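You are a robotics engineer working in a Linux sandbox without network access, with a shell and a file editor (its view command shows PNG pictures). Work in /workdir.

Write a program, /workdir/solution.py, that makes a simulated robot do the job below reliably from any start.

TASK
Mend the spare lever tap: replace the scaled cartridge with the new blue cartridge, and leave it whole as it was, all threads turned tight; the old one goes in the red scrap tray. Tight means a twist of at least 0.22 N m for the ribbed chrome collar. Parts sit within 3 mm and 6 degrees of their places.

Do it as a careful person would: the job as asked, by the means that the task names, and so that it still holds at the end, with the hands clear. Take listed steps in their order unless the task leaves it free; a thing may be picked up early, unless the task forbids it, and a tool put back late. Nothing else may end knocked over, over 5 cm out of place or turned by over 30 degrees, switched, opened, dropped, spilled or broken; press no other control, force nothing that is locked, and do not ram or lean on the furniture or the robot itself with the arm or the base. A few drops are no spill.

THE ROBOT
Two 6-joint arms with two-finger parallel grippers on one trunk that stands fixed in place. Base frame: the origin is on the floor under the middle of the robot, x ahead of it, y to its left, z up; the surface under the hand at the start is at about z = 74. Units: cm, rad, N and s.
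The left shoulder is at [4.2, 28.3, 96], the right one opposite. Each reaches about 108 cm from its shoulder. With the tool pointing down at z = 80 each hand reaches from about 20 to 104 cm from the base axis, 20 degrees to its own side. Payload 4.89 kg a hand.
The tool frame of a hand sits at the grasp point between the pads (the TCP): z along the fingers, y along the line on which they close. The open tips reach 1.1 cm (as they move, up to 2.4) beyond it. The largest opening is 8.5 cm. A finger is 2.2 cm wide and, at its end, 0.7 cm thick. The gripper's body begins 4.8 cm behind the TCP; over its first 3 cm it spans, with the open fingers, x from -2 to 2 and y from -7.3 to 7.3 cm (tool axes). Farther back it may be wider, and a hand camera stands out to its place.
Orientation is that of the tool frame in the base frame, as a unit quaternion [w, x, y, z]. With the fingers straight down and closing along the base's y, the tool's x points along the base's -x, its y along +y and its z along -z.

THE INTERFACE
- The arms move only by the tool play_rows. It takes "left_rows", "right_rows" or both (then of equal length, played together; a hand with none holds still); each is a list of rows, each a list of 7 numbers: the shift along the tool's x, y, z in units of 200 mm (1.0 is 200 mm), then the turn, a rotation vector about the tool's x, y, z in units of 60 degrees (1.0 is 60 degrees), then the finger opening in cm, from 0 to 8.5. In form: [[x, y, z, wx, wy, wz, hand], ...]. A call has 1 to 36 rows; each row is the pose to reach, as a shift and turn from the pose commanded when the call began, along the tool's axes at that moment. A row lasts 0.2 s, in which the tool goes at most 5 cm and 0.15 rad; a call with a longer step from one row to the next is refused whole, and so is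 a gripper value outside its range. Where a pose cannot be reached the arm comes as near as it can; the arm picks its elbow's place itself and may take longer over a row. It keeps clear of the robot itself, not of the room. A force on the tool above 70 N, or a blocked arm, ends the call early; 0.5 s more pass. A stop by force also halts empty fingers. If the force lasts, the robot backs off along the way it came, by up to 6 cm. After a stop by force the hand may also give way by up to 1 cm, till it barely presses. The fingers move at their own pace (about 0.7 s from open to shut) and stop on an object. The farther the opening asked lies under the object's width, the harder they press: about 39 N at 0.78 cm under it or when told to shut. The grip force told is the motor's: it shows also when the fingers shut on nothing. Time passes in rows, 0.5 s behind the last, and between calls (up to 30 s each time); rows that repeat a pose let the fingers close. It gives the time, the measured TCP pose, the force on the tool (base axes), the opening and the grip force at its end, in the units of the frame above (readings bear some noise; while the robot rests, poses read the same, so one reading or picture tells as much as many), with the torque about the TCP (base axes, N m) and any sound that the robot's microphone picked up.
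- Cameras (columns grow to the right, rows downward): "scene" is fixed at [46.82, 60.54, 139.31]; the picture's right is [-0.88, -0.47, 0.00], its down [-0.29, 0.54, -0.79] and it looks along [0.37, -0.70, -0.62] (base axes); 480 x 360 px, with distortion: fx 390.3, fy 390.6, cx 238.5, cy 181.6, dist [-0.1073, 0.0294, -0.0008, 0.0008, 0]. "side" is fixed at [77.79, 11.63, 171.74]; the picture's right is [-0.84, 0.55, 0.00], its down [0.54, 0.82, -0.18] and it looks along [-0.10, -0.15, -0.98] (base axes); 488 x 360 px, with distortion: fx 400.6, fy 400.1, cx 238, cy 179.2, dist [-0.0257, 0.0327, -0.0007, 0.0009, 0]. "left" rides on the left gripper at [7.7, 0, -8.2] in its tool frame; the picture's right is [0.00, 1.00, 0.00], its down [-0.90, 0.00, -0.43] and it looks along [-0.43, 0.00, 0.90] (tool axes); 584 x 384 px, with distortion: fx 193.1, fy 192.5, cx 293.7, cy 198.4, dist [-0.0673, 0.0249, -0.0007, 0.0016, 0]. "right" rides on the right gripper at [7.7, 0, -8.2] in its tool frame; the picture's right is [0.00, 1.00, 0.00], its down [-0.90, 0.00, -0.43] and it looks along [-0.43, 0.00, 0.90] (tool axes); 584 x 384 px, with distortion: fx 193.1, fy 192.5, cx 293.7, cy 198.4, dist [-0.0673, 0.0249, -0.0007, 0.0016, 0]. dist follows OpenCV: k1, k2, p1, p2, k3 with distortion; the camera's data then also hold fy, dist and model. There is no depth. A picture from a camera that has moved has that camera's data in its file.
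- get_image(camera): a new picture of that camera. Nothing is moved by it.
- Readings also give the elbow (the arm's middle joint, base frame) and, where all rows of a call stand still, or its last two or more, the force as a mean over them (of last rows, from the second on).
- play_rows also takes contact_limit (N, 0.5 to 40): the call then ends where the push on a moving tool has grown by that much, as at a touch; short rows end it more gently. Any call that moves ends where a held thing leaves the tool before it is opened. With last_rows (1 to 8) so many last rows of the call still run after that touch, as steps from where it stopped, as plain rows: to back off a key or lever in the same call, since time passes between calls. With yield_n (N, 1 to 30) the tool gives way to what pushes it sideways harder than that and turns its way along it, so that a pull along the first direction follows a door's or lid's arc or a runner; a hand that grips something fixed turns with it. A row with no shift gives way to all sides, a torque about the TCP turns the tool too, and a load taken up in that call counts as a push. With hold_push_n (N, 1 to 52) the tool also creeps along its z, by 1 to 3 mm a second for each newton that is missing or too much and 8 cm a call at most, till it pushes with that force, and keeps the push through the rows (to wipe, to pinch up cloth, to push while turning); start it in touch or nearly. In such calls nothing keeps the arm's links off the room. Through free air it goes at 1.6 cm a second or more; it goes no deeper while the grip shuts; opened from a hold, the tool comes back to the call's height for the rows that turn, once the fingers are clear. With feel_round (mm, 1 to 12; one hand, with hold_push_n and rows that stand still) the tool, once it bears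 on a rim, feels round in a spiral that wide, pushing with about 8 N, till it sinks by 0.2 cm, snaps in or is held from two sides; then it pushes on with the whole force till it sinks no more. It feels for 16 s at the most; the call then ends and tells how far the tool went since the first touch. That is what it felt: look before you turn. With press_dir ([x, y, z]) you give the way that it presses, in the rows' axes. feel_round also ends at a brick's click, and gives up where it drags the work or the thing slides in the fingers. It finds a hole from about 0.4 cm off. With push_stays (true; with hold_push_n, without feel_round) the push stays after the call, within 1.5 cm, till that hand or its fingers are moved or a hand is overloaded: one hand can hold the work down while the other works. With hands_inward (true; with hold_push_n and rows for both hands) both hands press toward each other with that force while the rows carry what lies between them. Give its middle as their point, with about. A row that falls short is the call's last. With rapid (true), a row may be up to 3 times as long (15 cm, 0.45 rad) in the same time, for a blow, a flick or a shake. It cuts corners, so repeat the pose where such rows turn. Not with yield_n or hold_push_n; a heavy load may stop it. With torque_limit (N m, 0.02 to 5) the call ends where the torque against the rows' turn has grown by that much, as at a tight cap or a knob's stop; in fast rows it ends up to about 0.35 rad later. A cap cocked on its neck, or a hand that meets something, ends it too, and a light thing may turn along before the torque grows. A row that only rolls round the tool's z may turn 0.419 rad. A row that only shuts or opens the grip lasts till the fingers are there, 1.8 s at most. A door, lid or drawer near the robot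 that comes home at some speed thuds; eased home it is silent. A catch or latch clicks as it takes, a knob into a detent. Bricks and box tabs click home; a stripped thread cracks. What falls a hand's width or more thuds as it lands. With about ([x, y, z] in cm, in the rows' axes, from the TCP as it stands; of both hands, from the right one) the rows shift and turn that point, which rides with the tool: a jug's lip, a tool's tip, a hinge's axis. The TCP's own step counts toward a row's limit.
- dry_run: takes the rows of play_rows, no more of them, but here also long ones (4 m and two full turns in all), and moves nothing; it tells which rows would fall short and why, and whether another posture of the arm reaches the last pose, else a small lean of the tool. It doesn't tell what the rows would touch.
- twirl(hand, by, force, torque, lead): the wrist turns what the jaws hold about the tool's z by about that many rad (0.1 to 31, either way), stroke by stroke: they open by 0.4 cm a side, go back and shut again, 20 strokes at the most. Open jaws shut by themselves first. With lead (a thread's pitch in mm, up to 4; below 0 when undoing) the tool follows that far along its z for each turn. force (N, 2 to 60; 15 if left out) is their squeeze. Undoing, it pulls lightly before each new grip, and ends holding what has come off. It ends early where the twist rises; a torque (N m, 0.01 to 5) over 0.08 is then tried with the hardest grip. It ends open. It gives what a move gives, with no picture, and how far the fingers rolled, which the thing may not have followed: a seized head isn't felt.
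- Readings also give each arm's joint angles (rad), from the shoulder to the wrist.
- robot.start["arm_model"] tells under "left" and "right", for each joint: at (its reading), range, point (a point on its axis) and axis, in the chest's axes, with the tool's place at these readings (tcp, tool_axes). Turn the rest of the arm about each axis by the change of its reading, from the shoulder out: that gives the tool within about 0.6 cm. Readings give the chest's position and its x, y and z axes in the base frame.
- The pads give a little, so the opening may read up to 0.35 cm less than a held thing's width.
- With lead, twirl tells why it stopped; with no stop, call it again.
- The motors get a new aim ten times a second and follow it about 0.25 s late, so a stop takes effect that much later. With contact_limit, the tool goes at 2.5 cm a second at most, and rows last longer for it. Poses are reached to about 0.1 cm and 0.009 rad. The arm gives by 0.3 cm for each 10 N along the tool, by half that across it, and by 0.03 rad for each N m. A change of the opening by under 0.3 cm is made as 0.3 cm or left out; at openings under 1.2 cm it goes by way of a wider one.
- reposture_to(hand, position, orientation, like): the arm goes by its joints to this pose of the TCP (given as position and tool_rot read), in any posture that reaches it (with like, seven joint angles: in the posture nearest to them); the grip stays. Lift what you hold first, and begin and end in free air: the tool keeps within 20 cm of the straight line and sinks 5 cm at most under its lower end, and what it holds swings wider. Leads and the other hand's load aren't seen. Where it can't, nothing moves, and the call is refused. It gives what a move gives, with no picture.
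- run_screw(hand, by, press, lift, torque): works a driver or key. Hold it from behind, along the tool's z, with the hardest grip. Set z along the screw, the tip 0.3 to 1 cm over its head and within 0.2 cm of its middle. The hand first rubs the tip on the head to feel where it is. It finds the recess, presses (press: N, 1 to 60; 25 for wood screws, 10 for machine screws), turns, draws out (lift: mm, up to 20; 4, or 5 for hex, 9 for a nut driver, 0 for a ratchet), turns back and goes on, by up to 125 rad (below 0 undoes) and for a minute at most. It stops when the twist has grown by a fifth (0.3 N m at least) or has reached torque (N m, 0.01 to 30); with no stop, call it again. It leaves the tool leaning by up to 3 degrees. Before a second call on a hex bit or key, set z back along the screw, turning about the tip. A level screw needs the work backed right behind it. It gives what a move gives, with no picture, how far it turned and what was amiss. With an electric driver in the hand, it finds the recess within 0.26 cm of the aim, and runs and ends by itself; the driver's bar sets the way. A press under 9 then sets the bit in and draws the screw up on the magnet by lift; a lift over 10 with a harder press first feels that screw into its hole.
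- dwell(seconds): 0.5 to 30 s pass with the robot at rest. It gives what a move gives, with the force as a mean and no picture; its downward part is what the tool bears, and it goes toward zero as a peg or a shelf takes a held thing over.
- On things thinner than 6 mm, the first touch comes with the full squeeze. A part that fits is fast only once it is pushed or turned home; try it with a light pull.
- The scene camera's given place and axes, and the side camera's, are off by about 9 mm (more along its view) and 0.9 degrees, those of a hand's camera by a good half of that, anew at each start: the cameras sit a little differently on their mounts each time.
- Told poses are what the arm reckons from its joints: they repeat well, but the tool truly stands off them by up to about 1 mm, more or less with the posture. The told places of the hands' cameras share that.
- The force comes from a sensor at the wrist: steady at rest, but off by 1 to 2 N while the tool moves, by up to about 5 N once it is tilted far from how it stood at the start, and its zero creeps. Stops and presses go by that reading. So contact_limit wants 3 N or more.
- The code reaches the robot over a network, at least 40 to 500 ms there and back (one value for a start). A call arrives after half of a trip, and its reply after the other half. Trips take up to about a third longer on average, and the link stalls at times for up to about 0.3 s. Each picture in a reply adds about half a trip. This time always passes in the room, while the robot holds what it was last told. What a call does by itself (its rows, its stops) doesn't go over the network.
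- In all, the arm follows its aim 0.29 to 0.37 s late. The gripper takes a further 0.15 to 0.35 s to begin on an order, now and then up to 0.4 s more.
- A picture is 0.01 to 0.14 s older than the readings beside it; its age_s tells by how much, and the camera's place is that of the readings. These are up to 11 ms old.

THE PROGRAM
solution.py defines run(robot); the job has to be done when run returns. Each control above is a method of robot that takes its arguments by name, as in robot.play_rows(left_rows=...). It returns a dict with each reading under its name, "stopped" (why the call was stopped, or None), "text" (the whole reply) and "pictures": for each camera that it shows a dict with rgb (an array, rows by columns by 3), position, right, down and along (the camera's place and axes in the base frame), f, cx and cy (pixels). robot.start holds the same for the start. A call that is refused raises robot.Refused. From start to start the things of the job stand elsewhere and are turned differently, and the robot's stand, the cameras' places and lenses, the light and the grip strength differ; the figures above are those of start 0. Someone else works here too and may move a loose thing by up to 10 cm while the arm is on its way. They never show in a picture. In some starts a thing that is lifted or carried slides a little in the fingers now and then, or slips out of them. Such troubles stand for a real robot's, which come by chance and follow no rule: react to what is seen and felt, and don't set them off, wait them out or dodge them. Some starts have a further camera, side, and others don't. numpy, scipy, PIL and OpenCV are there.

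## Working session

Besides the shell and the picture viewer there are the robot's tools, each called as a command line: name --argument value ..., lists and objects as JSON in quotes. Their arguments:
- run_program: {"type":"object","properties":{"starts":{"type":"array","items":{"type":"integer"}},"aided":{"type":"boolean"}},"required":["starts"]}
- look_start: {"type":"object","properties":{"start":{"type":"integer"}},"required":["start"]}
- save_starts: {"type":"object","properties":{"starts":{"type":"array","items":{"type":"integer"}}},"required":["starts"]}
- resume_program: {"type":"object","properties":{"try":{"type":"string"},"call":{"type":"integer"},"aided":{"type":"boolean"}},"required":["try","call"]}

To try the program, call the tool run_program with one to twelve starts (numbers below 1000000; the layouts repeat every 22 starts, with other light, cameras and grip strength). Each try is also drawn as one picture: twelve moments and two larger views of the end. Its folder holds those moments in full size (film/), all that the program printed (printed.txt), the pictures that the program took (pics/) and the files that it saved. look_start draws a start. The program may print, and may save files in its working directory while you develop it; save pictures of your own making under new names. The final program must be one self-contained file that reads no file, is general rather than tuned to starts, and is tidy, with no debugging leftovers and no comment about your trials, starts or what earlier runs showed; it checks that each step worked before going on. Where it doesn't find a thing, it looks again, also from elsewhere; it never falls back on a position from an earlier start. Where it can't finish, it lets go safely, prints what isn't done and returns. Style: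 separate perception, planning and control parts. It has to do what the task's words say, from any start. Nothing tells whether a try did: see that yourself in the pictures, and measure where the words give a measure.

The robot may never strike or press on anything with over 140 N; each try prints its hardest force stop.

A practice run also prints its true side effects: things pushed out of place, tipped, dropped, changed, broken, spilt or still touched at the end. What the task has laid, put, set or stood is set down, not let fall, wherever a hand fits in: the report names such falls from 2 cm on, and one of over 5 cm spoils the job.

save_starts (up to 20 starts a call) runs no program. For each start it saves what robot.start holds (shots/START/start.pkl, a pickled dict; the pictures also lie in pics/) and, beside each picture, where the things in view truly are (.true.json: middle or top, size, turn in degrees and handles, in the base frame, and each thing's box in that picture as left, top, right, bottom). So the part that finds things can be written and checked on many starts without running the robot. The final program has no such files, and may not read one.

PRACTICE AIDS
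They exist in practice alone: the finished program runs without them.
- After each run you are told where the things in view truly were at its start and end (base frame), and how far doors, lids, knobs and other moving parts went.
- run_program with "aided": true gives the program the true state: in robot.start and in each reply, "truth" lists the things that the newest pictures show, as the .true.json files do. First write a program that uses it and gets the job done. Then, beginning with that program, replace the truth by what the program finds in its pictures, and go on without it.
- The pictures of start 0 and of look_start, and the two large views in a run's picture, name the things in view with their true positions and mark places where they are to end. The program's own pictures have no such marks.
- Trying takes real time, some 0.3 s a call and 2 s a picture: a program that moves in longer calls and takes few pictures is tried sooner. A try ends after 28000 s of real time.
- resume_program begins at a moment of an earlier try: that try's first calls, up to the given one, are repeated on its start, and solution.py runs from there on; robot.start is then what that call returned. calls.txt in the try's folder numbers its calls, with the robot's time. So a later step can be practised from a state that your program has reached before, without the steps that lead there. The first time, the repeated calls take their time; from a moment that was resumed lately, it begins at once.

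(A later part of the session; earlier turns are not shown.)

```bash
cd /workdir && cat src/c_plan.py
```

```text
# ============================================================================
# Planning
# ============================================================================

Grasp = namedtuple("Grasp", "tool width")

# Heights over a part's underside: of the TCP in a grasp from above, and of the pads in the other grasps.
GRIP_HEIGHT = {LEVER: 2.45, COLLAR: 2.4, OLD: 3.7, NEW: 3.7}
TOP_GRIP_HEIGHT = 4.75
HOLD_HEIGHTS = {LEVER: (0.9, 1.7), COLLAR: (1.1, 1.8), OLD: (1.8, 2.5), NEW: (1.8, 2.5)}

# Heights over the board at which the parts are lined up with the tap.
HOVER = {NEW: 9.9, COLLAR: 14.0, LEVER: 14.0}


class Kinematics:
    """Reach and link positions of one arm, from the robot's own arm model."""

    def __init__(self, start, side):
        model = start["arm_model"][side]
        points = np.array(model["point"]) + start["chest position"]
        across = unit(np.array(model["axis"][1]))
        outward = unit(np.array(model["axis"][5]))
        tcp = np.array(model["tcp"]) + start["chest position"]
        tool_z = unit(np.array(model["tool_axes"][2]))

        def in_plane(v):
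            return float(np.linalg.norm(v - across * (v @ across)))

        self.shoulder = points[0]
        self.upper = in_plane(points[3] - points[1])
        self.fore = in_plane(points[4] - points[3])
        self.offset = float((points[5] - points[0]) @ across)
        self.wrist = abs(float((points[6] - points[5]) @ outward))
        self.hand = float((tcp - points[5]) @ tool_z)
        self.roll_limit = model["range"][6][1] - 0.08

    def solve(self, poses):
        """Spare reach, wrist roll, heading of the arm and its joints' places for an array of poses."""
        poses = np.asarray(poses).reshape(-1, 4, 4)
        x, z = poses[:, :3, 0], poses[:, :3, 2]
        outer = poses[:, :3, 3] - self.hand * z
        d = outer - self.shoulder
        radius = np.maximum(np.hypot(d[:, 0], d[:, 1]), abs(self.offset) + 1)
        heading = np.arctan2(d[:, 1], d[:, 0]) - np.arcsin(self.offset / radius)
        ahead = np.stack([np.cos(heading), np.sin(heading), 0 * heading], 1)
        across = np.cross(UP, ahead)
        link = np.cross(z, across)
        regular = np.linalg.norm(link, axis=1)
        link = unit(link)
        inner = outer - self.wrist * link
        end = inner - self.offset * across
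        r, h = np.sum((end - self.shoulder) * ahead, 1), end[:, 2] - self.shoulder[2]
        span = np.hypot(r, h)
        cosine = (self.upper ** 2 + span ** 2 - self.fore ** 2) / (2 * self.upper * span)
        rise = np.arctan2(h, r) + np.arccos(np.clip(cosine, -1, 1))
        elbow = self.shoulder + self.upper * (np.cos(rise)[:, None] * ahead + np.sin(rise)[:, None] * UP)
        roll = np.arctan2(np.sum(np.cross(-link, x) * z, 1), np.sum(-link * x, 1))
        spare = np.minimum(self.upper + self.fore - span, span - 28)
        spare = np.where((np.abs(roll) < self.roll_limit) & (regular > 0.4), spare, -10)
        return dict(spare=spare, roll=roll, heading=heading, outer=outer, inner=inner, end=end, elbow=elbow)

    def spare(self, poses):
        return float(self.solve(poses)["spare"].min())

    def heading(self, position):
        return float(self.solve(tool_pose(position, 0))["heading"][0])

    def rolled(self, position, roll, tilt=0.0):
        """Pose with the given wrist roll, the fingers leaning away from the shoulder by `tilt`."""
        heading = self.heading(position)
        lean = -tilt * np.array([-np.sin(heading), np.cos(heading), 0])
        return tool_pose(position, heading + np.pi - roll, lean)

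    def between(self, A, B, step, angle, least=1):
        """Poses from A (left out) to B that turn the way the wrist can."""
        leans, yaws = [], []
        for T, state in zip((A, B), self.solve([A, B])["heading"]):
            upright = T @ FLIP
            leans.append(lean_of(upright[:3, 2]))
            yaws.append(state + np.pi + wrap(yaw_of(upright) - state - np.pi))
        distance, swing = gap(A, B)
        if swing < 0.5 and abs(yaws[1] - yaws[0]) > 5.5 and self.solve([A, B])["roll"].prod() > 0:
            yaws[1] = yaws[0] + wrap(yaws[1] - yaws[0])
        swing = np.linalg.norm(leans[1] - leans[0]) + abs(yaws[1] - yaws[0])
        count = int(max(least, np.ceil(distance / step), np.ceil(swing / angle)))
        s = np.arange(1, count + 1)[:, None] / count
        rotation = (Rotation.from_rotvec(leans[0] + s * (leans[1] - leans[0]))
                    * Rotation.from_rotvec((yaws[0] + s * (yaws[1] - yaws[0])) * UP))
        poses = np.tile(np.eye(4), (count, 1, 1))
        poses[:, :3, :3] = rotation.as_matrix() @ FLIP[:3, :3]
        poses[:, :3, 3] = A[:3, 3] + s * (B[:3, 3] - A[:3, 3])
        return list(poses)


def hand_spheres(opening):
    """Spheres (x, y, z, radius) that cover the gripper and its camera, in the tool frame."""
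    half, tip = opening / 2, finger_reach(opening)
    spheres = [(7.7, 0, -8.2, 2.4), (5.0, 0, -10.5, 2.0), (-4.8, 0, -10.0, 2.4), (-4.8, 0, -12.5, 2.4),
               (0, 0, -7.0, 2.4), (0, 0, -10.0, 4.2), (0, 0, -14.0, 4.5), (0, 0, -19.0, 5.0)]
    for side in (-1, 1):
        for x in (-0.7, 0.7):
            spheres += [(x, side * (half + 0.35), tip - 0.45, 0.45), (x, side * (half + 0.5), tip - 1.5, 0.6),
                        (x, side * (half + 0.8), tip - 2.8, 0.85)]
        spheres += [(0, side * (half + 1.3), tip - 4.6, 1.4), (0, side * (half + 1.6), tip - 6.6, 1.8),
                    (0, side * 3.5, -7.0, 2.2)]
    return np.array(spheres, float)


def part_spheres(name, T):
    """Spheres that roughly fill a part at a pose."""
    spheres = [(0, 0, 0.5, 0.5)] + [(x, 0, 2.5, 0.8) for x in (3.0, 4.3, 5.6, 6.9, 8.1) * (name == LEVER)]
    for radius, low, high in SECTIONS[name]:
        angles = np.arange(0, 2 * np.pi, 1.1 / radius)
        spheres += [((radius - 0.5) * np.cos(a), (radius - 0.5) * np.sin(a), z, 0.5)
                    for z in {low + 0.5, high - 0.5} for a in angles]
    spheres = np.array(spheres)
    return np.column_stack([apply(T, spheres[:, :3]), spheres[:, 3]])


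def clearance(poses, spheres, solids):
    """Least distance from the solids of spheres that ride on each of many poses."""
    centres = spheres[:, :3] @ poses[:, :3, :3].transpose(0, 2, 1) + poses[:, None, :3, 3]
    return np.min([(solid.distance(centres) - spheres[:, 3]).min(1) for solid in solids], 0)


def turn_between(poses, T):
    """A measure of the turn from a pose to each of many: the angle's square for small ones, 4 at the most."""
    return 3 - np.einsum("nij,ij->n", poses[:, :3, :3], T[:3, :3])


def opening_for(width, is_tight=False):
    return width + 1.0 if is_tight else max(width + 2.2, 4.5)


def top_grasp(name, height, tilt=0.0, spin=0.0):
    """The tool in a part's frame: from above, with the TCP on its axis, tilted toward the hand's camera."""
    return Grasp(pose((0, 0, height + 0.8 * abs(np.sin(tilt))), spin * UP) @ turn(y=tilt) @ FLIP, WIDTH[name])


def fitting_grasps(name):
    """Grasps in which a loose part can be brought to its place."""
    if name == LEVER:
        return [top_grasp(name, GRIP_HEIGHT[name], 0, spin) for spin in (0, np.pi)]
    tilts = [0] if name == COLLAR else rad(np.arange(-20, 26, 5))
    return [top_grasp(name, GRIP_HEIGHT[name], tilt) for tilt in tilts]


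def turning_grasps(name):
    """Grasps from all sides, in which a fallen part can be taken and turned over."""
    holds = [(shift(z=height), WIDTH[name]) for height in HOLD_HEIGHTS[name]]
    if name == LEVER:
        holds += [(pose((0, 0, 0.7), (0, 0, np.pi / 2)), WIDTH[name]), (pose((4.2, 0, 2.55), (np.pi / 2, 0, 0)), 0.6)]
    grasps = []
    for (frame, width), angle, spin in itertools.product(holds, np.arange(32) * np.pi / 16, (0, np.pi)):
        tool = frame @ turn(y=angle) @ turn(z=spin) @ FLIP @ shift(z=0.9 - finger_reach(width))
        if all(clearance(np.array([tool, tool @ shift(z=-2)]), hand_spheres(opening),
                         part_solids(name, np.eye(4))).min() > 0.1 for opening in (opening_for(width, True), opening_for(width))):
            grasps.append(Grasp(tool, width))
    return grasps


def spun(name, T):
    """The poses that a part cannot be told from by its shape."""
    if name == LEVER:
        return T[None]
    level = T @ turn(z=np.arctan2(-T[2, 1], -T[2, 0]))
    return np.array([level @ turn(z=angle) for angle in np.arange(24) * np.pi / 12])


def shortest_path(cost, first, last, rise):
    """Cheapest path through a grid of steps by heights, as pairs of indices, and its cost."""
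    index = np.arange(cost.size).reshape(cost.shape)
    rows, columns = cost.shape
    links = []
    for di, dj in ((0, 1), (1, 0), (1, 1), (1, -1), (1, 2), (1, -2), (2, 1), (2, -1)):
        a = index[:rows - di, max(0, -dj):columns - max(0, dj)].ravel()
        b = a + di * columns + dj
        links.append((np.hypot(di, rise * dj) * (cost.flat[a] + cost.flat[b]) / 2, a, b))
    weights, a, b = map(np.concatenate, zip(*links))
    totals, before = dijkstra(csr_matrix((weights, (a, b)), (cost.size,) * 2), False, index[0, first], True)
    path = [index[-1, last]]
    while before[path[-1]] >= 0:
        path.append(before[path[-1]])
    return np.unravel_index(path[::-1], cost.shape), totals[path[0]]


class Planner:
    """Finds poses and ways for one arm that are within reach and clear of the bench."""

    SPARE, APPROACH, BARRED = 0.25, 4.5, 1e6

    def __init__(self, kinematics, bench):
        self.kin, self.bench = kinematics, bench
        self.failed = []

    def room(self, poses, opening, load=None, without=()):
        """Least distance of the arm, the hand and its load from the things, for each pose."""
        poses = np.asarray(poses).reshape(-1, 4, 4)
        spheres = np.vstack([hand_spheres(opening)] + ([part_spheres(*load)] if load else []))
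        state, solids = self.kin.solve(poses), self.bench.solids(without)
        links = np.stack([state["outer"], state["inner"],
                          *(state["end"] + s * (state["elbow"] - state["end"]) for s in (0, 0.25, 0.5, 0.75))], 1)
        return np.minimum(clearance(poses, spheres, solids),
                          np.min([solid.distance(links).min(1) for solid in solids], 0) - 6.5)

    def way(self, start, goal, opening, load=None):
        """Poses along a clear way between two free poses, or None. A load is kept low."""
        least = min(0.4, self.room([start, goal], opening, load).min() - 0.2)
        spare = min(self.SPARE, self.kin.spare([start, goal])) - 0.15
        low, high = sorted([start[2, 3], goal[2, 3]])
        heights = np.arange(low, max(high + 4, BOARD_Z + 24), 0.5)
        ends = [int(np.argmin(np.abs(heights - T[2, 3]))) for T in (start, goal)]
        middle = self.kin.between(start, goal, 99, 99, 2)[0]
        for back, aside in ((0, 0), (6, 0), (3, 8), (3, -8), (14, 0), (8, 16), (8, -16)):
            offset = apply(turn(z=self.kin.heading(middle[:3, 3])), (-back, aside, 0))
            corners = [start, shift(*offset) @ middle, goal]
            track = np.array([start] + [T for A, B in zip(corners, corners[1:])
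                                        for T in self.kin.between(A, placed(B, (*B[:2, 3], A[2, 3])), 1.0, 0.065)])
            poses = np.repeat(track[:, None], len(heights), 1)
            poses[:, :, 2, 3] = heights
            poses[0, ends[0]], poses[-1, ends[1]] = start, goal
            room = self.room(poses, opening, load).reshape(poses.shape[:2])
            state = self.kin.solve(poses)
            cost = 1 + 25 * np.maximum(1.5 - room, 0) ** 2 + (0.25 if load else 0) * (heights - low)
            cost[(room < least) | (state["spare"].reshape(room.shape) < spare)] = 10 * self.BARRED
            path, total = shortest_path(cost, *ends, 0.5)
            if total < self.BARRED and np.abs(np.diff(state["roll"].reshape(room.shape)[path])).max() < 1:
                return list(poses[path][1:])
        return None

    def lift(self, tool, opening, load):
        """Height by which to raise a part that has just been gripped, so that it comes clear."""
        heights = np.arange(1.2, 8, 0.3)
        clear = self.room([raised(tool, height) for height in heights], opening, load) > 0.7
        return heights[np.argmax(clear)]

    def effort(self, tools, name, width, is_tight=False):
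        """Cost of opening or shutting the jaws about a part at each of many tool poses; infinite where it can't be."""
        shape = tools.shape[:-2]
        tools = tools.reshape(-1, 4, 4)
        cost = np.full(len(tools), np.inf)
        tilt = np.arccos(np.clip(-tools[:, 2, 2], -1, 1))
        backs = tools @ shift(z=-self.APPROACH)
        spare = np.min([self.kin.solve(poses)["spare"] for poses in (tools, backs, shift(z=1.5) @ tools)], 0)
        k = np.flatnonzero((spare > self.SPARE) & (tilt < rad(62)))
        floor = self.bench.solids(only=("floor", "plate"))
        k = k[clearance(tools[k], hand_spheres(width), floor) > 0.1]
        if len(k):
            opening = opening_for(width, is_tight)
            sides = clearance(tools[k], hand_spheres(opening), self.bench.solids(("floor", name)))
            room = np.minimum(*(self.room(poses[k], opening, None, (name,)) for poses in (tools, backs)))
            cost[k] = np.where(room > 0.1, (tilt[k] / 0.6) ** 2 + 1.5 / (0.2 + np.abs(sides)) + 0.5 / (0.3 + spare[k])
                               + 0.03 * self.kin.solve(tools[k])["roll"] ** 2, np.inf)
        for T in self.failed:
            same = (np.linalg.norm(tools[:, :3, 3] - T[:3, 3], axis=1) < 2)
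            cost += 3 * (same & (turn_between(tools, T) < 0.15))
        return cost.reshape(shape)

    def opening(self, tool, name, width):
        """The widest useful opening of the jaws about a part for which there is room."""
        for opening in np.linspace(opening_for(width), opening_for(width, True), 7):
            if self.room([tool, tool @ shift(z=-2)], opening, None, (name,)).min() > 0.3:
                break
        return float(opening)

    def on_tap_grasp(self, name, roll=0.0, height=None):
        """The tool from straight above about a part on the tap, at about a wrist roll."""
        T = self.bench.parts[name]
        if name != LEVER:
            return self.kin.rolled(apply(T, (0, 0, height or GRIP_HEIGHT[name])), roll)
        tools = np.array([T @ grasp.tool for grasp in fitting_grasps(name)])
        return tools[np.argmin(np.abs(self.kin.solve(tools)["roll"]))]

    def over_tap(self, name, held, height, near, may_spin=True, lever_turn=0.0):
        """Tool pose that holds a part level on the tap's axis, and its cost. Round parts may be spun to suit the arm."""
        T = self.bench.tap @ pose(height * UP, lever_turn * UP)
        if name != LEVER:
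            T = placed(turn(z=yaw_of(near @ held)), T[:3, 3])
        angles = np.arange(-18, 18) * np.pi / 18 if may_spin and name != LEVER else [0]
        tools = np.array([T @ turn(z=angle) for angle in angles]) @ inverse(held)
        state = self.kin.solve(tools)
        cost = self.effort(tools, name, WIDTH[name]) + 0.2 * turn_between(tools, near) + 0.4 * state["roll"] ** 2
        return tools[np.argmin(cost)], cost.min()

    def in_tray(self, held, near):
        """Tool pose that sets the old cartridge on the tray's floor, standing or lying, and its cost."""
        rest = RESTS[OLD][0] if abs(held[2, 2]) > 0.8 else RESTS[OLD][1] @ turn(z=np.arctan2(held[2, 1], held[2, 0]))
        offsets = np.array(list(itertools.product((-1.5, 0, 1.5), (-2, 0, 2))))
        parts = np.array([self.bench.tray @ pose((x, y, TRAY_FLOOR), (0, 0, yaw)) @ shift(-3 * rest[0, 2]) @ rest
                          for x, y in offsets for yaw in np.arange(36) * np.pi / 18])
        tools = parts @ inverse(held)
        cost = self.effort(tools, OLD, WIDTH[OLD]) + 0.2 * turn_between(tools, near)
        room = clearance(parts, part_spheres(OLD, np.eye(4)), self.bench.solids(("floor", OLD)))
        cost += np.where(room > 0.5, 1 / np.maximum(room, 0.5), np.inf)
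        return tools[np.argmin(cost)], cost.min()

    def old_grasp(self):
        """The least tilted grasp of the old cartridge in the tap that also reaches into the tray."""
        T = self.bench.parts[OLD]
        options = []
        for tilt in rad(np.arange(0, 26, 5)):
            tool = self.kin.rolled(apply(T, (0, 0, TOP_GRIP_HEIGHT + 0.8 * np.sin(tilt))), 0, tilt)
            options.append((min(self.in_tray(inverse(tool) @ T, tool)[1], 20) + 2 * tilt, tool))
        return min(options, key=lambda option: option[0])[1]

    def fitting_grasp(self, name):
        """The best tool pose at which to take a loose part to its place, or None."""
        grasps = fitting_grasps(name) + (turning_grasps(name) if name == OLD else [])
        tools = spun(name, self.bench.parts[name])[None] @ np.array([grasp.tool for grasp in grasps])[:, None]
        picks = self.effort(tools, name, WIDTH[name], True)
        options = [(np.inf, None)]
        for k in np.argsort(picks.min(1))[:24]:
            if np.isfinite(picks[k].min()):
                tool, held = tools[k, np.argmin(picks[k])], inverse(grasps[k].tool)
                _, cost = self.in_tray(held, tool) if name == OLD else self.over_tap(name, held, HOVER[name], tool)
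                options.append((picks[k].min() + cost + (k >= len(fitting_grasps(name))), tool))
        return min(options, key=lambda option: option[0])[1]

    def spots(self, name, wanted, spacing, count):
        """Places on the board that are well within reach, with up to `wanted` cm of room, near the tap."""
        points = grid_on(self.bench.board, (-9.5, -27), (9.5, 27), 1.0).reshape(-1, 3)
        free = np.min([solid.distance(points + UP) for solid in self.bench.solids(("floor", name))], 0)
        spare = self.kin.solve([self.kin.rolled(point + 3 * UP, 0) for point in points])["spare"]
        score = np.minimum(free, wanted) + 0.5 * np.minimum(spare, 3) - 9 * (spare < 0.8) - 9 * (free < 3.2)
        score -= 0.12 * np.linalg.norm(points - self.bench.tap[:3, 3], axis=1)
        chosen = []
        for _ in range(count):
            chosen.append(points[np.argmax(score)])
            score[np.linalg.norm(points - chosen[-1], axis=1) < spacing] = -np.inf
        return chosen

    def site_costs(self, name, parts):
        """Cost of each of many poses for leaving a part there."""
        spheres = part_spheres(name, np.eye(4))
        room = clearance(parts, spheres, self.bench.solids(("floor", name)))
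        on_green = [self.bench.on_board(apply(T, spheres[:, :3]), 1.2).all() for T in parts]
        return np.where(room > 0.8, 4 / np.clip(room, 0.8, 4) + 0.8 * np.logical_not(on_green), np.inf)

    def parking(self, name, held, near):
        """Tool pose that stands a held part on the board, out of the way."""
        yaw = yaw_of(near @ held)
        parts = np.array([pose(spot, (0, 0, yaw + angle)) for spot in self.spots(name, 5, 2, 25)
                          for angle in np.arange(-12, 12) * np.pi / 12])
        tools = parts @ inverse(held)
        cost = self.effort(shift(z=0.3) @ tools, name, WIDTH[name]) + self.site_costs(name, parts)
        cost += 0.3 * turn_between(tools, near)
        cost += 0.06 * np.linalg.norm(parts[:, :2, 3] - self.bench.tap[:2, 3], axis=1)
        return tools[np.argmin(cost)] if np.isfinite(cost.min()) else None

    def right_below(self, tool, name, held):
        """Tool pose that sets a part down on the nearest free spot just as it is held."""
        spots = np.array(self.spots(name, 6, 3, 20))
        points = apply(tool @ held, SHAPES[name].patches)
        tools = np.array([shift(*spot - (*points[:, :2].mean(0), points[:, 2].min())) @ tool for spot in spots])
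        return tools[np.argmin(np.minimum(self.effort(tools, name, WIDTH[name]), 99) + 0.05 * np.arange(len(spots)))]

    def is_parked(self, name):
        """Whether a loose part stands upright, out of the way, where it can be taken."""
        T = self.bench.parts[name]
        room = clearance(T[None], part_spheres(name, np.eye(4)), self.bench.solids(("floor", name)))[0]
        return (tilt_of(T) < 0.3 and T[2, 3] < BOARD_Z + 0.6 and room > 0.5 and not self.bench.in_tray(T[:3, 3])
                and self.fitting_grasp(name) is not None)

    def leaning(self, name, parts, tool, most):
        """Tool poses that set a part down leaning by up to `most`, so that it falls into the given poses."""
        tools = parts @ tool
        leans = np.array([lean_of(-T[:3, 2]) for T in tools])
        size = np.linalg.norm(leans, axis=1, keepdims=True) + 1e-9
        motions = np.column_stack([parts[:, :3, 3] * 0, -leans * np.clip(size - 0.55, 0, most) / size])
        pivots = motion_matrices(np.column_stack([parts[:, :3, 3], 0 * leans]))
        parts_now = pivots @ motion_matrices(motions) @ np.linalg.inv(pivots) @ parts
        lowest = (parts_now[:, 2, :3] @ SHAPES[name].points[::23].T).min(1) + parts_now[:, 2, 3]
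        parts_now[:, 2, 3] += BOARD_Z - lowest
        return parts_now @ tool, np.linalg.norm(motions, axis=1)

    def turn_over(self, name):
        """The first move toward standing a part upright on a free spot, or None.

        A move is a tool pose to take it at, its width there, a tool pose to leave it at and the pose that it gets.
        """
        grasps = turning_grasps(name)
        sites = [(k, pose(spot, (0, 0, yaw)) @ shift(-2 * rest[0, 2]) @ rest) for spot in self.spots(name, 9, 7, 4)
                 for k, rest in enumerate(RESTS[name][:-1] if name in (LEVER, COLLAR) else RESTS[name])
                 for yaw in np.arange(16) * np.pi / 8]
        upright, parts = np.array([k == 0 for k, _ in sites]), np.array([T for _, T in sites])
        site_costs, here = self.site_costs(name, parts), spun(name, self.bench.parts[name])
        most = np.where(upright & (name in (LEVER, COLLAR)), 0.6, 0.12)[:, None]
        firsts, takes, puts, tools = [], [], [], []
        for grasp in grasps:
            firsts.append(self.effort(here @ grasp.tool, name, grasp.width, True))
            takes.append(self.effort(parts @ grasp.tool, name, grasp.width))
            options = [self.leaning(name, parts, grasp.tool, share * most) for share in (0, 0.5, 1)]
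            costs = np.array([self.effort(poses, name, grasp.width) + 8 * lean ** 2 for poses, lean in options])
            puts.append(costs.min(0) + site_costs)
            tools.append(np.array([poses for poses, _ in options])[costs.argmin(0), np.arange(len(parts))])
        firsts, takes, puts = map(np.array, (firsts, takes, puts))
        ready = np.min([self.effort(parts @ grasp.tool, name, grasp.width) for grasp in fitting_grasps(name)], 0)
        onward = np.where(upright, np.minimum(ready, 6), np.inf)
        onward = np.where(upright, onward, 3 + (takes + (puts + onward).min(1, keepdims=True)).min(0))
        total = firsts.min(1, keepdims=True) + puts + onward
        if not np.isfinite(total.min()):
            return None
        g, site = np.unravel_index(np.argmin(total), total.shape)
        return here[np.argmin(firsts[g])] @ grasps[g].tool, grasps[g].width, tools[g][site], parts[site]

    def vantages(self, target, distance, count, load=None):
        """Tool poses from which the hand's camera sees a point from different sides."""
        options = []
        for roll, tilt, extra in itertools.product(rad([0, 55, -55, 110, -110, 160, -160]), (0, 0.35, 0.6), (0, 4, 8)):
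            tool = self.kin.rolled(target, roll, tilt) @ shift(z=-distance - extra)
            options.append((tool, apply(tool, (7.7, 0, -8.2)), 0.15 * tilt + 0.02 * extra + 0.02 * abs(roll)))
        tools, eyes, cost = map(np.array, zip(*options))
        sight = target + np.linspace(0.2, 1, 16)[:, None, None] * (eyes - target)
        cost += 0.4 * (np.min([solid.distance(sight) for solid in self.bench.solids()], (0, 1)) < 0.8)
        cost[(self.kin.solve(tools)["spare"] < 2 * self.SPARE) | (self.room(tools, 8.5, load) < 1.5)] = np.inf
        directions, apart, chosen = unit(eyes - target), np.full(len(tools), 0.6), []
        while len(chosen) < count and np.isfinite(cost.min()):
            k = np.argmin(cost - apart)
            chosen.append(tools[k])
            apart, cost[k] = np.minimum(apart, np.linalg.norm(directions - directions[k], axis=1)), np.inf
        return chosen
```

```bash
cd /workdir && cat src/b_view.py src/b_bench.py
```

```text
# ============================================================================
# Perception
# ============================================================================

class View:
    """One picture with the place and the lens of its camera.

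    Colours are kept as logarithms: lightness, red against green and blue against green.
    """

    def __init__(self, picture, mount=np.eye(4), white=(0.0, 0.0)):
        axes = np.column_stack([picture["right"], picture["down"], picture["along"]])
        self.told = pose(picture["position"], Rotation.from_matrix(axes).as_rotvec())
        self.camera = self.told @ mount
        self.focal = np.array([picture["f"], picture.get("fy", picture["f"])])
        self.centre = np.array([picture["cx"], picture["cy"]])
        self.dist = np.array(picture.get("dist", np.zeros(5)), float)
        self.rgb = cv2.GaussianBlur(np.asarray(picture["rgb"], np.float32), (0, 0), 0.6) + 12
        red, green, blue = np.log(self.rgb).transpose(2, 0, 1)
        self.colour = np.dstack([(red + green + blue) / 3, red - green - white[0], blue - green - white[1]])
        self.colour = self.colour.astype(np.float32)
        self.size = np.array(self.rgb.shape[1::-1])
        self.hidden = np.zeros(self.rgb.shape[:2], np.float32)

    @property
    def eye(self):
        return self.camera[:3, 3]

    def project(self, points, camera=None):
        """Pixels of points in the base frame; far outside the picture for those that it cannot show."""
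        camera = self.camera if camera is None else camera
        local = (np.asarray(points, float) - camera[:3, 3]) @ camera[:3, :3]
        depth = np.maximum(local[..., 2], 1e-3)
        x, y = local[..., 0] / depth, local[..., 1] / depth
        k1, k2, p1, p2, k3 = self.dist
        widest = 1.2 * np.sum((self.size / 2 / self.focal) ** 2)
        r2 = np.minimum(x * x + y * y, widest)
        radial = 1 + r2 * (k1 + r2 * (k2 + r2 * k3))
        near = r2 < widest
        u = x * radial + near * (2 * p1 * x * y + p2 * (r2 + 2 * x * x))
        v = y * radial + near * (2 * p2 * x * y + p1 * (r2 + 2 * y * y))
        return np.stack([u, v], -1) * self.focal + self.centre

    def rays(self, pixels):
        """Unit directions in the base frame along which the pixels look."""
        pixels = np.asarray(pixels, float)
        matrix = np.array([[self.focal[0], 0, self.centre[0]], [0, self.focal[1], self.centre[1]], [0, 0, 1]])
        flat = cv2.undistortPoints(pixels.reshape(-1, 1, 2), matrix, self.dist).reshape(-1, 2)
        local = np.column_stack([flat, np.ones(len(flat))])
        return unit(local @ self.camera[:3, :3].T).reshape(*pixels.shape[:-1], 3)

    def at_height(self, pixels, z):
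        rays = self.rays(pixels)
        return self.eye + rays * ((z - self.eye[2]) / np.minimum(rays[..., 2], -1e-3))[..., None]

    def cover(self, corners):
        """Mask of the pixels that a convex thing with these corners covers."""
        pairs = np.array(list(itertools.combinations(corners[::max(1, len(corners) // 32)], 2)))
        points = (pairs[:, :1] + np.linspace(0, 1, 7)[:, None] * (pairs[:, 1:] - pairs[:, :1])).reshape(-1, 3)
        points = points[(points - self.eye) @ self.camera[:3, 2] > 0.5]
        mask = np.zeros(self.hidden.shape, np.uint8)
        if len(points):
            cv2.fillConvexPoly(mask, cv2.convexHull(np.round(self.project(points)).astype(np.int32)), 1)
        return mask > 0

    def hide_hand(self, tool, opening):
        half, tip = opening / 2, finger_reach(opening)
        pad = [(1.15, half, tip), (1.15, half + 0.8, tip), (1.15, half, tip - 3.8), (1.15, half + 1.3, tip - 2.4)]
        link = [(1.4, half, tip - 3.8), (1.4, half + 1.5, tip - 3.1), (2.0, half - 0.1, tip - 4.8),
                (1.4, half + 3.0, tip - 4.2), (2.0, 0.6, -7.5), (1.5, 6.8, -7.5)]
        for corners, side in itertools.product((pad, link), (-1, 1)):
            self.hidden[self.cover(apply(tool, [(s * x, side * y, z) for x, y, z in corners for s in (-1, 1)]))] = 1
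        self.hidden[self.cover(apply(tool, list(itertools.product((-2, 2), (-4, 4), (-4.8, -9)))))] = 1

    def shows(self, pixels):
        """Whether the pixels lie in the picture and clear of the fingers."""
        inside = np.all((pixels > 2) & (pixels < self.size - 3), -1)
        return inside & (sample(self.hidden, pixels) < 0.5)


def hide_solids(view, solids):
    for solid in solids:
        view.hidden[view.cover(solid.corners())] = 1


def sample(image, pixels):
    """Values of an image between its pixels."""
    pixels = np.asarray(pixels)
    flat = np.clip(pixels.reshape(-1, 2), -10, 5000).astype(np.float32)
    grid = np.resize(flat, (max(1, -(-len(flat) // 512)), 512, 2)) if len(flat) else np.zeros((1, 512, 2), np.float32)
    values = cv2.remap(image, grid, None, cv2.INTER_LINEAR, borderMode=cv2.BORDER_REPLICATE)
    return values.reshape(-1, *image.shape[2:])[:len(flat)].reshape(*pixels.shape[:-1], *image.shape[2:])


def grid_on(T, low, high, step):
    """Points of a rectangle in the x-y plane of a frame, as an array of rows (x) by columns (y)."""
    x, y = (np.arange(a, b + step / 2, step) for a, b in zip(low, high))
    local = np.stack([*np.meshgrid(x, y, indexing="ij"), np.zeros((len(x), len(y)))], -1)
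    return apply(T, local)


def ramp(value, low, high):
    return np.clip((value - low) / (high - low), 0, 1)


def colour_map(view, points):
    """Colours at points in the base frame, and where the picture shows them."""
    pixels = view.project(points)
    return sample(view.colour, pixels), view.shows(pixels)


def greenness(colour):
    return ramp(-np.hypot(colour[..., 1] - BOARD_TINT[0], colour[..., 2] - BOARD_TINT[1]), -0.1, -0.04)


def redness(colour):
    return ramp(colour[..., 1] - np.abs(colour[..., 2]), 0.1, 0.45)


def blueness(colour):
    return ramp(colour[..., 2] - 0.5 * colour[..., 1], 0.28, 0.58)


def tan(colour):
    return ramp(-colour[..., 2], 0.06, 0.15) * (1 - redness(colour) * (colour[..., 1] > 0.4))


def table_tint(view):
    """Tint of the white table top in a picture, which is the camera's colour cast."""
    colour, seen = colour_map(view, grid_on(shift(z=TABLE_Z), (40, -50), (115, 50), 1.0))
    colour = colour[seen & (colour[..., 0] < np.log(245))]
    return np.median(colour[colour[:, 0] > np.percentile(colour[:, 0], 60), 1:], 0)


def best_rectangle(view, feature, frame, reach, half, band, step, yaws):
    """Pose at which a rectangle is best filled with a feature that its surroundings lack, and the contrast."""
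    best = (-np.inf, None)
    inner, outer = (tuple(2 * int(round((h + extra) / step)) + 1 for h in half[::-1]) for extra in (0, band))
    for yaw in yaws:
        points = grid_on(frame @ turn(z=yaw), (-reach, -reach), (reach, reach), step)
        colour, seen = colour_map(view, points)
        value = (seen * (feature(colour) - 0.5)).astype(np.float32)
        inside, both = (cv2.boxFilter(value, -1, size, normalize=False, borderType=cv2.BORDER_CONSTANT)
                        for size in (inner, outer))
        score = inside / np.prod(inner) - (both - inside) / (np.prod(outer) - np.prod(inner))
        index = np.unravel_index(np.argmax(score), score.shape)
        if score[index] > best[0]:
            best = float(score[index]), placed(frame @ turn(z=yaw), points[index])
    return best[1], best[0]


def find_board(view):
    """Pose of the green board's middle, up to a half turn, or None."""
    frame = shift(75, 0, BOARD_Z)
    board, _ = best_rectangle(view, greenness, frame, 75, BOARD_HALF, 3, 0.75, rad(np.arange(0, 180, 4)))
    board, contrast = best_rectangle(view, greenness, board, 40, BOARD_HALF, 2, 0.25, rad(np.arange(-3, 3.1, 0.5)))
    return board if contrast > 0.5 else None


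def board_edges(view, board, reach):
    """Points along the board's four edges, their outward normals and the pixels at which the green ends."""
    points, normals = [], []
    for axis, sign in itertools.product((0, 1), (-1, 1)):
        for along in np.arange(1.5, 2 * BOARD_HALF[1 - axis] - 1, 1.0) - BOARD_HALF[1 - axis]:
            normals.append(np.roll([sign, 0], axis).tolist() + [0])
            points.append(np.roll([sign * BOARD_HALF[axis], along], axis).tolist() + [0])
    points, normals = np.array(points), np.array(normals, float)
    pixels, across = outline_in(view, apply(board, points), np.cross(UP, normals) @ board[:3, :3].T)
    outward = view.project(apply(board, points + 0.1 * normals)) - pixels
    across *= np.sign(np.sum(across * outward, 1))[:, None]
    steps = np.arange(-reach - 4, reach + 4.1, 0.25)
    lines = pixels[:, None] + steps[:, None] * across[:, None]
    colour = sample(view.colour, lines)
    inside, outside = colour[:, :6].mean(1), colour[:, -6:].mean(1)
    light = np.exp(colour[..., 0])
    share = (light - np.exp(inside[:, :1])) / np.maximum(np.exp(outside[:, :1]) - np.exp(inside[:, :1]), 1)
    good = view.shows(lines).all(1) & (greenness(inside) > 0.6) & (np.abs(outside[:, 1:]).max(1) < 0.06)
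    good &= (outside[:, 0] > inside[:, 0] + 0.15) & (share.min(1) > -0.25) & (share.max(1) < 1.3)
    where = steps[-1] + 0.125 - 0.25 * np.clip(share, 0, 1).sum(1)
    return points[good], across[good], (pixels + where[:, None] * across)[good]


def outline_in(view, points, tangents):
    """Pixels of points on an outline and the outline's normals in the picture."""
    pixels = view.project(points)
    along = view.project(points + 0.01 * tangents) - pixels
    along /= np.maximum(np.linalg.norm(along, axis=-1, keepdims=True), 1e-9)
    return pixels, along[..., ::-1] * (1, -1)


def find_dots(view, frame, reach, feature, radius):
    """Middles of the whole round dots of a colour that lie in a frame's x-y plane, near its origin."""
    step = radius / 8
    points = grid_on(frame, (-reach, -reach), (reach, reach), step)
    colour, seen = colour_map(view, points)
    value = feature(colour).astype(np.float32)
    offsets = np.hypot(*np.mgrid[-14:15, -14:15]) / 8
    disc, around = offsets < 0.8, (offsets > 1.35) & (offsets < 1.7)
    score = cv2.filter2D(value, -1, (disc / disc.sum() - 2 * around / around.sum()).astype(np.float32))
    dots = []
    for i, j in np.argwhere((score == ndimage.maximum_filter(score, 17)) & (score > 0.55)):
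        window = slice(i - 14, i + 15), slice(j - 14, j + 15)
        if value[window].shape != offsets.shape or not seen[window][offsets < 1.5].all():
            continue
        weight = value[window] * (offsets < 1.5)
        spots = points[window].reshape(-1, 3)
        middle = np.average(spots, 0, weight.ravel())
        spread = np.sqrt(np.linalg.eigvalsh(np.cov(spots[:, :2].T, aweights=weight.ravel()))) * 2 / radius
        if 0.82 < spread[0] and spread[1] < min(1.3, 1.2 * spread[0]):
            dots.append(middle)
    return dots


def plate_dots(view, tap, reach):
    """The plate's dots near their expected places, as pairs of a point in the tap's frame and a pixel."""
    pairs = []
    for point, feature in zip(PLATE_DOTS, (redness, blueness)):
        expected = tap @ shift(*point)
        dots = find_dots(view, expected, reach + 2 * DOT_RADIUS, feature, DOT_RADIUS)
        if dots:
            pairs.append((point, view.project(min(dots, key=lambda dot: np.linalg.norm(dot - expected[:3, 3])))))
    return pairs


def tap_between(red, blue, height):
    """The tap's pose from the places of its plate's dots."""
    return pose((*(red + blue)[:2] / 2, height), (0, 0, np.arctan2(*(blue - red)[1::-1]) - np.pi / 2))


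def find_tap(views, board):
    """Pose of the tap, from a red and a blue dot at the right distance anywhere on the board, or None."""
    level = board @ shift(z=PLATE_DOTS[0, 2])
    reds, blues = (np.array([dot for view in views for dot in find_dots(view, level, 24, feature, DOT_RADIUS)])
                   for feature in (redness, blueness))
    best = 0, None
    for red, blue in itertools.product(reds, blues):
        if abs(np.linalg.norm(blue - red) - 2 * PLATE_DOTS[1, 1]) < 0.5:
            alike = [dots[np.linalg.norm(dots - dot, axis=1) < 0.7] for dots, dot in ((reds, red), (blues, blue))]
            support = len(alike[0]) * len(alike[1])
            if support > best[0]:
                best = support, tap_between(*(np.median(dots, 0) for dots in alike), board[2, 3])
    return best[1]


def follow_tap(view, tap):
    """The tap's pose from one picture, if it is within a centimetre of where it was; else None."""
    expected = apply(tap, PLATE_DOTS)
    dots = np.array([view.at_height(pixel, expected[0, 2]) for _, pixel in plate_dots(view, tap, 1.2)])
    if len(dots) == 2 and abs(np.linalg.norm(dots[1] - dots[0]) - 2 * PLATE_DOTS[1, 1]) < 0.25:
        return tap_between(*dots, tap[2, 3])
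    if len(dots):
        return tap if np.linalg.norm(expected - dots[:, None], axis=2).min() < 0.3 else None
    around = expected[:, None] + circle((0, 0, 0), 1.6 * DOT_RADIUS)[0]
    return None if view.shows(view.project(around)).all(1).any() else tap


def find_tray(view, near, reach):
    """Pose of the red tray around a pose, or None."""
    half, level = np.add(TRAY_HALF, 0.2), placed(near, (*near[:2, 3], BOARD_Z + TRAY_RIM / 2))
    tray, _ = best_rectangle(view, redness, level, reach + 9, half, 1.5, 0.4, rad(np.arange(-90, 90, 6)))
    tray, contrast = best_rectangle(view, redness, tray, 11, half, 1.5, 0.2, rad(np.arange(-6, 6.1, 1.5)))
    return raised(tray, -TRAY_RIM / 2) if contrast > 0.45 else None


def find_ring(view, board):
    """Pose of the tan ring on the board, or None."""
    ring, contrast = best_rectangle(view, tan, raised(board, RING[2]), 32, (2.2, 2.2), 1, 0.25, [0])
    return raised(ring, -RING[2]) if contrast > 0.2 else None


def calibrate(views, mount, board, tap, reach):
    """Fit the camera's true place on the hand, the board and the tap to pictures from several sides.

    Returns these three poses and the mean miss of the plate's dots in pixels.
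    """
    edges = [board_edges(view, board, reach) for view in views]
    dots = [plate_dots(view, tap, 0.2 * reach + 0.4) if tap is not None else [] for view in views]

    def unpack(p):
        moved = board @ pose(p[6:9], (0, 0, p[9]))
        return (mount @ pose(p[:3], p[3:6]), moved,
                None if tap is None else tap @ pose((p[10], p[11], moved[2, 3] - tap[2, 3]), (0, 0, p[12])))

    def dot_misses(p):
        new_mount, _, new_tap = unpack(p)
        return np.ravel([view.project(apply(new_tap, point), view.told @ new_mount) - pixel
                         for view, pairs in zip(views, dots) for point, pixel in pairs])

    def misses(p):
        new_mount, new_board, _ = unpack(p)
        terms = [new_mount[:3, 3] / 2, rotvec_of(new_mount) / 0.04, 0.01 * p[10:],
                 [(new_board[2, 3] - BOARD_Z) / 0.02], 3 * dot_misses(p)]
        for view, (points, across, pixels) in zip(views, edges):
            outward = np.sign(points) * (np.abs(points) >= (*BOARD_HALF, 1))
            eye = apply(inverse(new_board), view.eye)
            slope = np.sum(outward * (eye - points), 1) / eye[2]
            flank = outward * (slope * np.where(slope > 0, 0.8, 0.18))[:, None]
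            miss = view.project(apply(new_board, points + flank), view.told @ new_mount) - pixels
            terms.append(0.3 * np.sum(miss * across, 1))
        return np.concatenate(terms)

    p = least_squares(misses, np.zeros(13), loss="soft_l1", f_scale=0.3).x
    for view in views:
        view.camera = view.told @ unpack(p)[0]
    return (*unpack(p), dot_misses(p))
```

```bash
cd /workdir && cat src/b_shape.py
```

```text
def rounded(corners, radius, spacing):
    """Points and outward normals along a closed counter-clockwise polygon whose corners are rounded.

    A corner may carry its own radius as a third number.
    """
    arcs = []
    for before, corner, after in zip([corners[-1], *corners], corners, [*corners[1:], corners[0]]):
        size = corner[2] if len(corner) > 2 else radius
        a, b = unit(np.subtract(corner[:2], before[:2])), unit(np.subtract(after[:2], corner[:2]))
        bend = np.arctan2(a[0] * b[1] - a[1] * b[0], a @ b)
        angles = np.arctan2(-a[0], a[1]) + np.linspace(0, bend, 2 + int(abs(bend) * max(7, size / spacing)))
        fan = np.column_stack([np.cos(angles), np.sin(angles)])
        start = corner[:2] - a * size * np.tan(abs(bend) / 2)
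        arcs.append((start + np.sign(bend) * size * (fan - fan[0]), fan))
    points, normals = [], []
    for (arc, fan), (following, _) in zip(arcs, arcs[1:] + arcs[:1]):
        count = int(np.linalg.norm(following[0] - arc[-1]) / spacing)
        points += [arc, np.linspace(arc[-1], following[0], count + 2)[1:-1]]
        normals += [fan, np.tile(fan[-1], (count, 1))]
    return np.vstack(points), np.vstack(normals)


class Turned:
    """A body of revolution about z, from its counter-clockwise profile in radius and height."""

    def __init__(self, profile):
        flat, normal = rounded(profile, 0.05, 0.12)
        keep = flat[:, 0] > 0.1
        angles = np.linspace(0, 2 * np.pi, 97, endpoint=False)[:, None]
        self.points, self.normals = (
            np.dstack(np.broadcast_arrays(v[:, 0] * np.cos(angles), v[:, 0] * np.sin(angles), v[:, 1]))
            for v in (flat[keep], normal[keep]))
        section = np.zeros((400, 200), np.uint8)
        for side in (1, -1):
            cv2.fillPoly(section, [np.round((flat * (side, 1) + 0.4) * 50).astype(np.int32)], 1)
        self.section = cv2.erode(section, np.ones((5, 5), np.uint8)) > 0

    def holds(self, points):
        r = np.minimum(np.hypot(points[..., 0], points[..., 1]) + 0.4, 3.9)
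        z = np.clip(points[..., 2] + 0.4, 0, 7.9)
        return self.section[(z * 50 + 0.5).astype(int), (r * 50 + 0.5).astype(int)]


class Bar:
    """A bar with rounded edges that runs from one (x, z) to another and tapers by `taper` on one flank."""

    def __init__(self, start, end, half, taper=0.0, edge=0.1):
        dx, dz = np.subtract(end, start)
        T = pose((start[0], 0, start[1]), (0, np.arctan2(dx, dz), 0))
        self.frame, self.half, self.length, self.taper = inverse(T), np.array(half), np.hypot(dx, dz), taper
        x, y = half
        section, around = rounded([(x, -y), (x, y), (-x, y), (-x, -y)], edge, 0.15)
        side, normal = rounded([(-1, 0), (0, 0), (0, self.length), (-1, self.length)], edge, 0.15)
        keep = (side[:, 0] > -min(half)) & (normal[:, 0] >= -1e-6)
        side, normal = side[keep], normal[keep]
        flat = section[:, None] + np.maximum(side[:, :1], -edge) * around[:, None]
        flat = flat * (1 + np.minimum(side[:, :1] + edge, 0) / min(half))
        flat[..., 0] += (flat[..., 0] > 0) * taper * (1 - side[:, 1] / self.length)
        self.points = apply(T, np.dstack([flat, np.broadcast_to(side[:, 1], flat.shape[:2])]))
        self.normals = np.dstack([normal[:, :1] * around[:, None], np.broadcast_to(normal[:, 1], flat.shape[:2])])
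        self.normals = self.normals @ T[:3, :3].T

    def holds(self, points):
        x, y, z = np.moveaxis(apply(self.frame, points), -1, 0)
        thick, wide = self.half - 0.05
        return ((-thick < x) & (x < thick + self.taper * (1 - z / self.length)) & (np.abs(y) < wide)
                & (0.05 < z) & (z < self.length - 0.05))


def circle(middle, radius, face=1):
    """A circle on an up-facing or down-facing face: its points, their outward directions and the face's normal."""
    angles = np.linspace(0, 2 * np.pi, max(16, int(radius * 40)), endpoint=False)
    out = np.column_stack([np.cos(angles), np.sin(angles), 0 * angles])
    return np.array(middle) + radius * out, out, np.tile(face * UP, (len(out), 1))


def stroke(start, end, face=1):
    """A straight line on such a face."""
    along = np.subtract(end, start)
    points = np.linspace(start, end, int(np.linalg.norm(along) / 0.08))
    return points, np.tile(unit(np.cross(along, UP)), (len(points), 1)), np.tile(face * UP, (len(points), 1))


def zero_line(body, values):
    """Points at which a function over a body's surface passes zero, with the normals and the line's tangents."""
    found = []
    slopes, spans = np.gradient(values), np.gradient(body.points, axis=(0, 1))
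    for di, dj in ((1, 0), (0, 1)):
        i, j = np.nonzero((values * np.roll(values, (-di, -dj), (0, 1)))[:, :-1] < 0)
        here, there = (i, j), ((i + di) % len(values), j + dj)
        share = (values[here] / (values[here] - values[there]))[:, None]
        tangents = spans[0][here] * slopes[1][here][:, None] - spans[1][here] * slopes[0][here][:, None]
        found.append((body.points[here] * (1 - share) + body.points[there] * share, body.normals[here], tangents))
    return [np.vstack(field) for field in zip(*found)]


HORIZON = -0.15


def mirrored_rise(normals, back, up=UP):
    """How steeply the line of sight rises after a mirror; `back` points to the eye."""
    return 2 * np.sum(normals * back, -1) * (normals @ up) - back @ up


class Shape:
    """A part as the camera sees it: its surface, and the lines that show on its faces."""

    def __init__(self, bodies, marks, is_chrome=False):
        self.bodies, self.is_chrome = bodies, is_chrome
        points = np.vstack([body.points.reshape(-1, 3) for body in bodies])
        normals = np.vstack([body.normals.reshape(-1, 3) for body in bodies])
        areas = np.concatenate([np.linalg.norm(np.cross(*np.gradient(body.points, axis=(0, 1))), axis=-1).ravel()
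                                for body in bodies])
        bare = ~self.holds(points)
        self.points, self.normals = points[bare], normals[bare]
        self.marks = [np.vstack(field) for field in zip(*marks)]
        order = np.random.default_rng(0).permutation(bare.sum())
        total = np.cumsum(areas[bare][order])
        patches = order[np.searchsorted(total, (np.arange(320) + 0.5) / 320 * total[-1])]
        self.patches, self.patch_normals = self.points[patches], self.normals[patches]

    def holds(self, points):
        return np.any([body.holds(points) for body in self.bodies], 0)

    def in_sight(self, points, eye):
        """Whether the part itself leaves the points visible from an eye, all in its frame."""
        steps = 0.15 * 1.2 ** np.arange(23)
        return ~self.holds(points[:, None] + steps[:, None] * unit(eye - points)[:, None]).any(1)

    def outline(self, view, T):
        """Points in the part's frame at which its picture has edges, their pixels and the edges' normals.

        Chrome that lies on the bench melts into it where it mirrors it, so there its edge is the mirrored horizon.
        """
        eye = apply(inverse(T), view.eye)
        facing = np.abs(np.sum(self.normals * unit(eye - self.points), 1))
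        lies_low = self.is_chrome and T[2, 3] < BOARD_Z + 5.5
        rim = np.flatnonzero(facing < 0.1 * (not lies_low))
        rim = rim[np.argsort(facing[rim])]
        marks, outward, faces = self.marks
        bright = mirrored_rise(faces, unit(eye - marks), T[2, :3]) > (HORIZON if lies_low else -2)
        lines = [(marks[bright], faces[bright], np.cross(UP, outward[bright]))]
        lines += [zero_line(body, mirrored_rise(body.normals, unit(eye - body.points), T[2, :3]) - HORIZON)
                  for body in self.bodies * int(lies_low)]
        points, normals, tangents = (np.vstack(field) for field in zip(*lines))
        shown = np.sum(normals * unit(eye - points), 1) > 0.15
        points = np.vstack([self.points[rim], points[shown]])
        tangents = unit(np.vstack([np.cross(self.normals[rim], eye - self.points[rim]), tangents[shown]]) + 1e-12)
        visible = self.in_sight(points, eye)
        pixels, across = outline_in(view, apply(T, points[visible]), tangents[visible] @ T[:3, :3].T)
        _, first = np.unique(np.round(pixels / 2) @ (1, 4096), return_index=True)
        return points[visible][first], pixels[first], across[first]


def make_shapes():
    cartridge = Shape(
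        [Turned([(0, 0), (1.74, 0, 0.14), (1.74, 3.43, 0.14), (1.285, 3.43), (1.285, 4.61), (0, 4.61)]),
         Bar((0, 4.4), (0, 6.42), (0.45, 0.45), edge=0.08)],
        [circle((0, 0, 3.43), 1.3), circle((0, 0, 4.61), 1.27), *(circle(dot, 0.31) for dot in NECK_DOTS)])
    collar = Shape(
        [Turned([(2.15, 0), (2.47, 0), (2.47, 1.0, 1.0), (2.38, 2.3, 1.0), (2.02, 2.72, 0.8), (1.48, 2.92, 0.2),
                 (1.36, 2.92), (1.36, 2.06), (2.15, 2.06)])],
        [circle((0, 0, 2.92), 1.36), circle((0, 0, 0), 2.15, -1), circle((0, 0, 0), 2.45, -1)], True)
    socket = [(0.5, 0.5, 0), (-0.5, 0.5, 0), (-0.5, -0.5, 0), (0.5, -0.5, 0)]
    lever = Shape(
        [Turned([(0, 0), (2.05, 0), (2.05, 2.28, 0.88), (1.0, 2.97, 1.5), (0, 3.07)]),
         Bar((1.0, 2.18), (3.4, 2.62), (0.19, 0.865), 0.3), Bar((3.3, 2.6), (8.75, 2.89), (0.19, 0.865), 0.25)],
        [stroke((8.58, -0.715, 3.08), (8.58, 0.715, 3.08)), circle((0, 0, 0), 2.03, -1),
         *(stroke(a, b, -1) for a, b in zip(socket, socket[1:] + socket[:1])),
         *(stroke((x0, y, z0), (x1, y, z1)) for y in (-0.715, 0.715)
           for x0, z0, x1, z1 in ((2.0, 2.57, 3.3, 2.79), (3.3, 2.79, 8.58, 3.08)))], True)
    return {OLD: cartridge, NEW: cartridge, COLLAR: collar, LEVER: lever}


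SHAPES = make_shapes()


def edges_near(view, pixels, across, reach):
    """Offsets and strengths (0 to 1) of the edges that cross short lines through the pixels."""
    steps = np.arange(-reach - 1, reach + 1.1, 0.5)
    along = across[:, ::-1] * (1, -1)
    lines = pixels[:, None] + steps[:, None] * across[:, None]
    profile = sum(sample(view.rgb, lines + side * along[:, None]) for side in (-1.2, 0, 1.2)) / 3
    change = profile[:, 2:] - profile[:, :-2]
    level = profile[:, 1:-1].mean(-1)
    grey = change.mean(-1)
    size = np.sqrt(grey ** 2 + 2 * np.sum((change - grey[..., None]) ** 2, -1))
    before, middle, after = size[:, :-2], size[:, 1:-1], size[:, 2:]
    offsets = steps[2:-2] + 0.25 * (before - after) / np.minimum(before - 2 * middle + after, -1e-6)
    contrast = np.maximum(middle - 1.5, 0) / level[:, 1:-1]
    strengths = (middle > before) & (middle >= after)
    return np.clip(offsets, -reach - 1, reach + 1), strengths * contrast ** 2 / (contrast ** 2 + 0.05 ** 2)


def agreement(offsets, strengths, width):
    """For each line: the edge's offset as the near edges make it likely, and the trust in it."""
    weights = strengths * np.exp(-0.5 * (offsets / width) ** 2)
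    total = weights.sum(1)
    return np.sum(weights * offsets, 1) / np.maximum(total, 1e-9), total / (total + 0.25)


def moved(T, frame, motion):
    """A pose after a shift and a turn that are given in another frame."""
    return frame @ pose(motion[:3], motion[3:]) @ inverse(frame) @ T


def open_outline(shape, view, T, solids):
    """The stretches of a part's outline that neither the hand nor other things hide."""
    points, pixels, across = shape.outline(view, T)
    points = apply(T, points)
    keep = view.shows(pixels - 1.5 * across) & view.shows(pixels + 1.5 * across)
    sight = points[:, None] + (0.1 * 1.35 ** np.arange(17))[:, None] * unit(view.eye - points)[:, None]
    for solid in solids:
        keep &= solid.distance(sight).min(1) > 0
    return points[keep], pixels[keep], across[keep]


def pixel_motion(view, points, frame):
    """How the pixels of points move with each shift along and each turn about a frame's axes."""
    pixels = view.project(points)
    return np.stack([(view.project(apply(moved(np.eye(4), frame, 1e-4 * motion), points)) - pixels) / 1e-4
                     for motion in np.eye(6)], -1)


def refine(shape, views, T, frame, spread, solids=(), widths=(1.7, 1.2, 0.9, 0.7, 0.7)):
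    """Lay a part's outline on the edges in the pictures.

    `spread` tells how far it may have shifted along and turned about the axes of `frame`.
    Returns the pose and the share of the outline that the pictures bear out.
    """
    motion, stiffness, share = np.zeros(6), np.diag(1 / np.square(spread)), 0.0
    for width in widths:
        slopes, offsets, strengths = [], [], []
        for view in views:
            points, pixels, across = open_outline(shape, view, moved(T, frame, motion), solids)
            slopes.append(np.einsum("ni,nik->nk", across, pixel_motion(view, points, frame @ shift(*motion[:3]))))
            for store, values in zip((offsets, strengths), edges_near(view, pixels, across, np.ceil(2.5 * width))):
                store.append(values)
        slopes, offsets, strengths = np.vstack(slopes), np.vstack(offsets), np.vstack(strengths)
        if len(slopes) < 20:
            return T, 0.0
        step = np.zeros(6)
        for _ in range(5):
            rest, trust = agreement(offsets - (slopes @ step)[:, None], strengths, width)
            weighted = slopes.T * (0.4 * trust)
            step += np.linalg.solve(weighted @ slopes + stiffness, weighted @ rest - stiffness @ (motion + step))
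        motion += step
        share = np.max(strengths * np.exp(-0.5 * ((offsets - (slopes @ step)[:, None]) / 0.7) ** 2), 1).mean()
    return moved(T, frame, motion), float(share)
```

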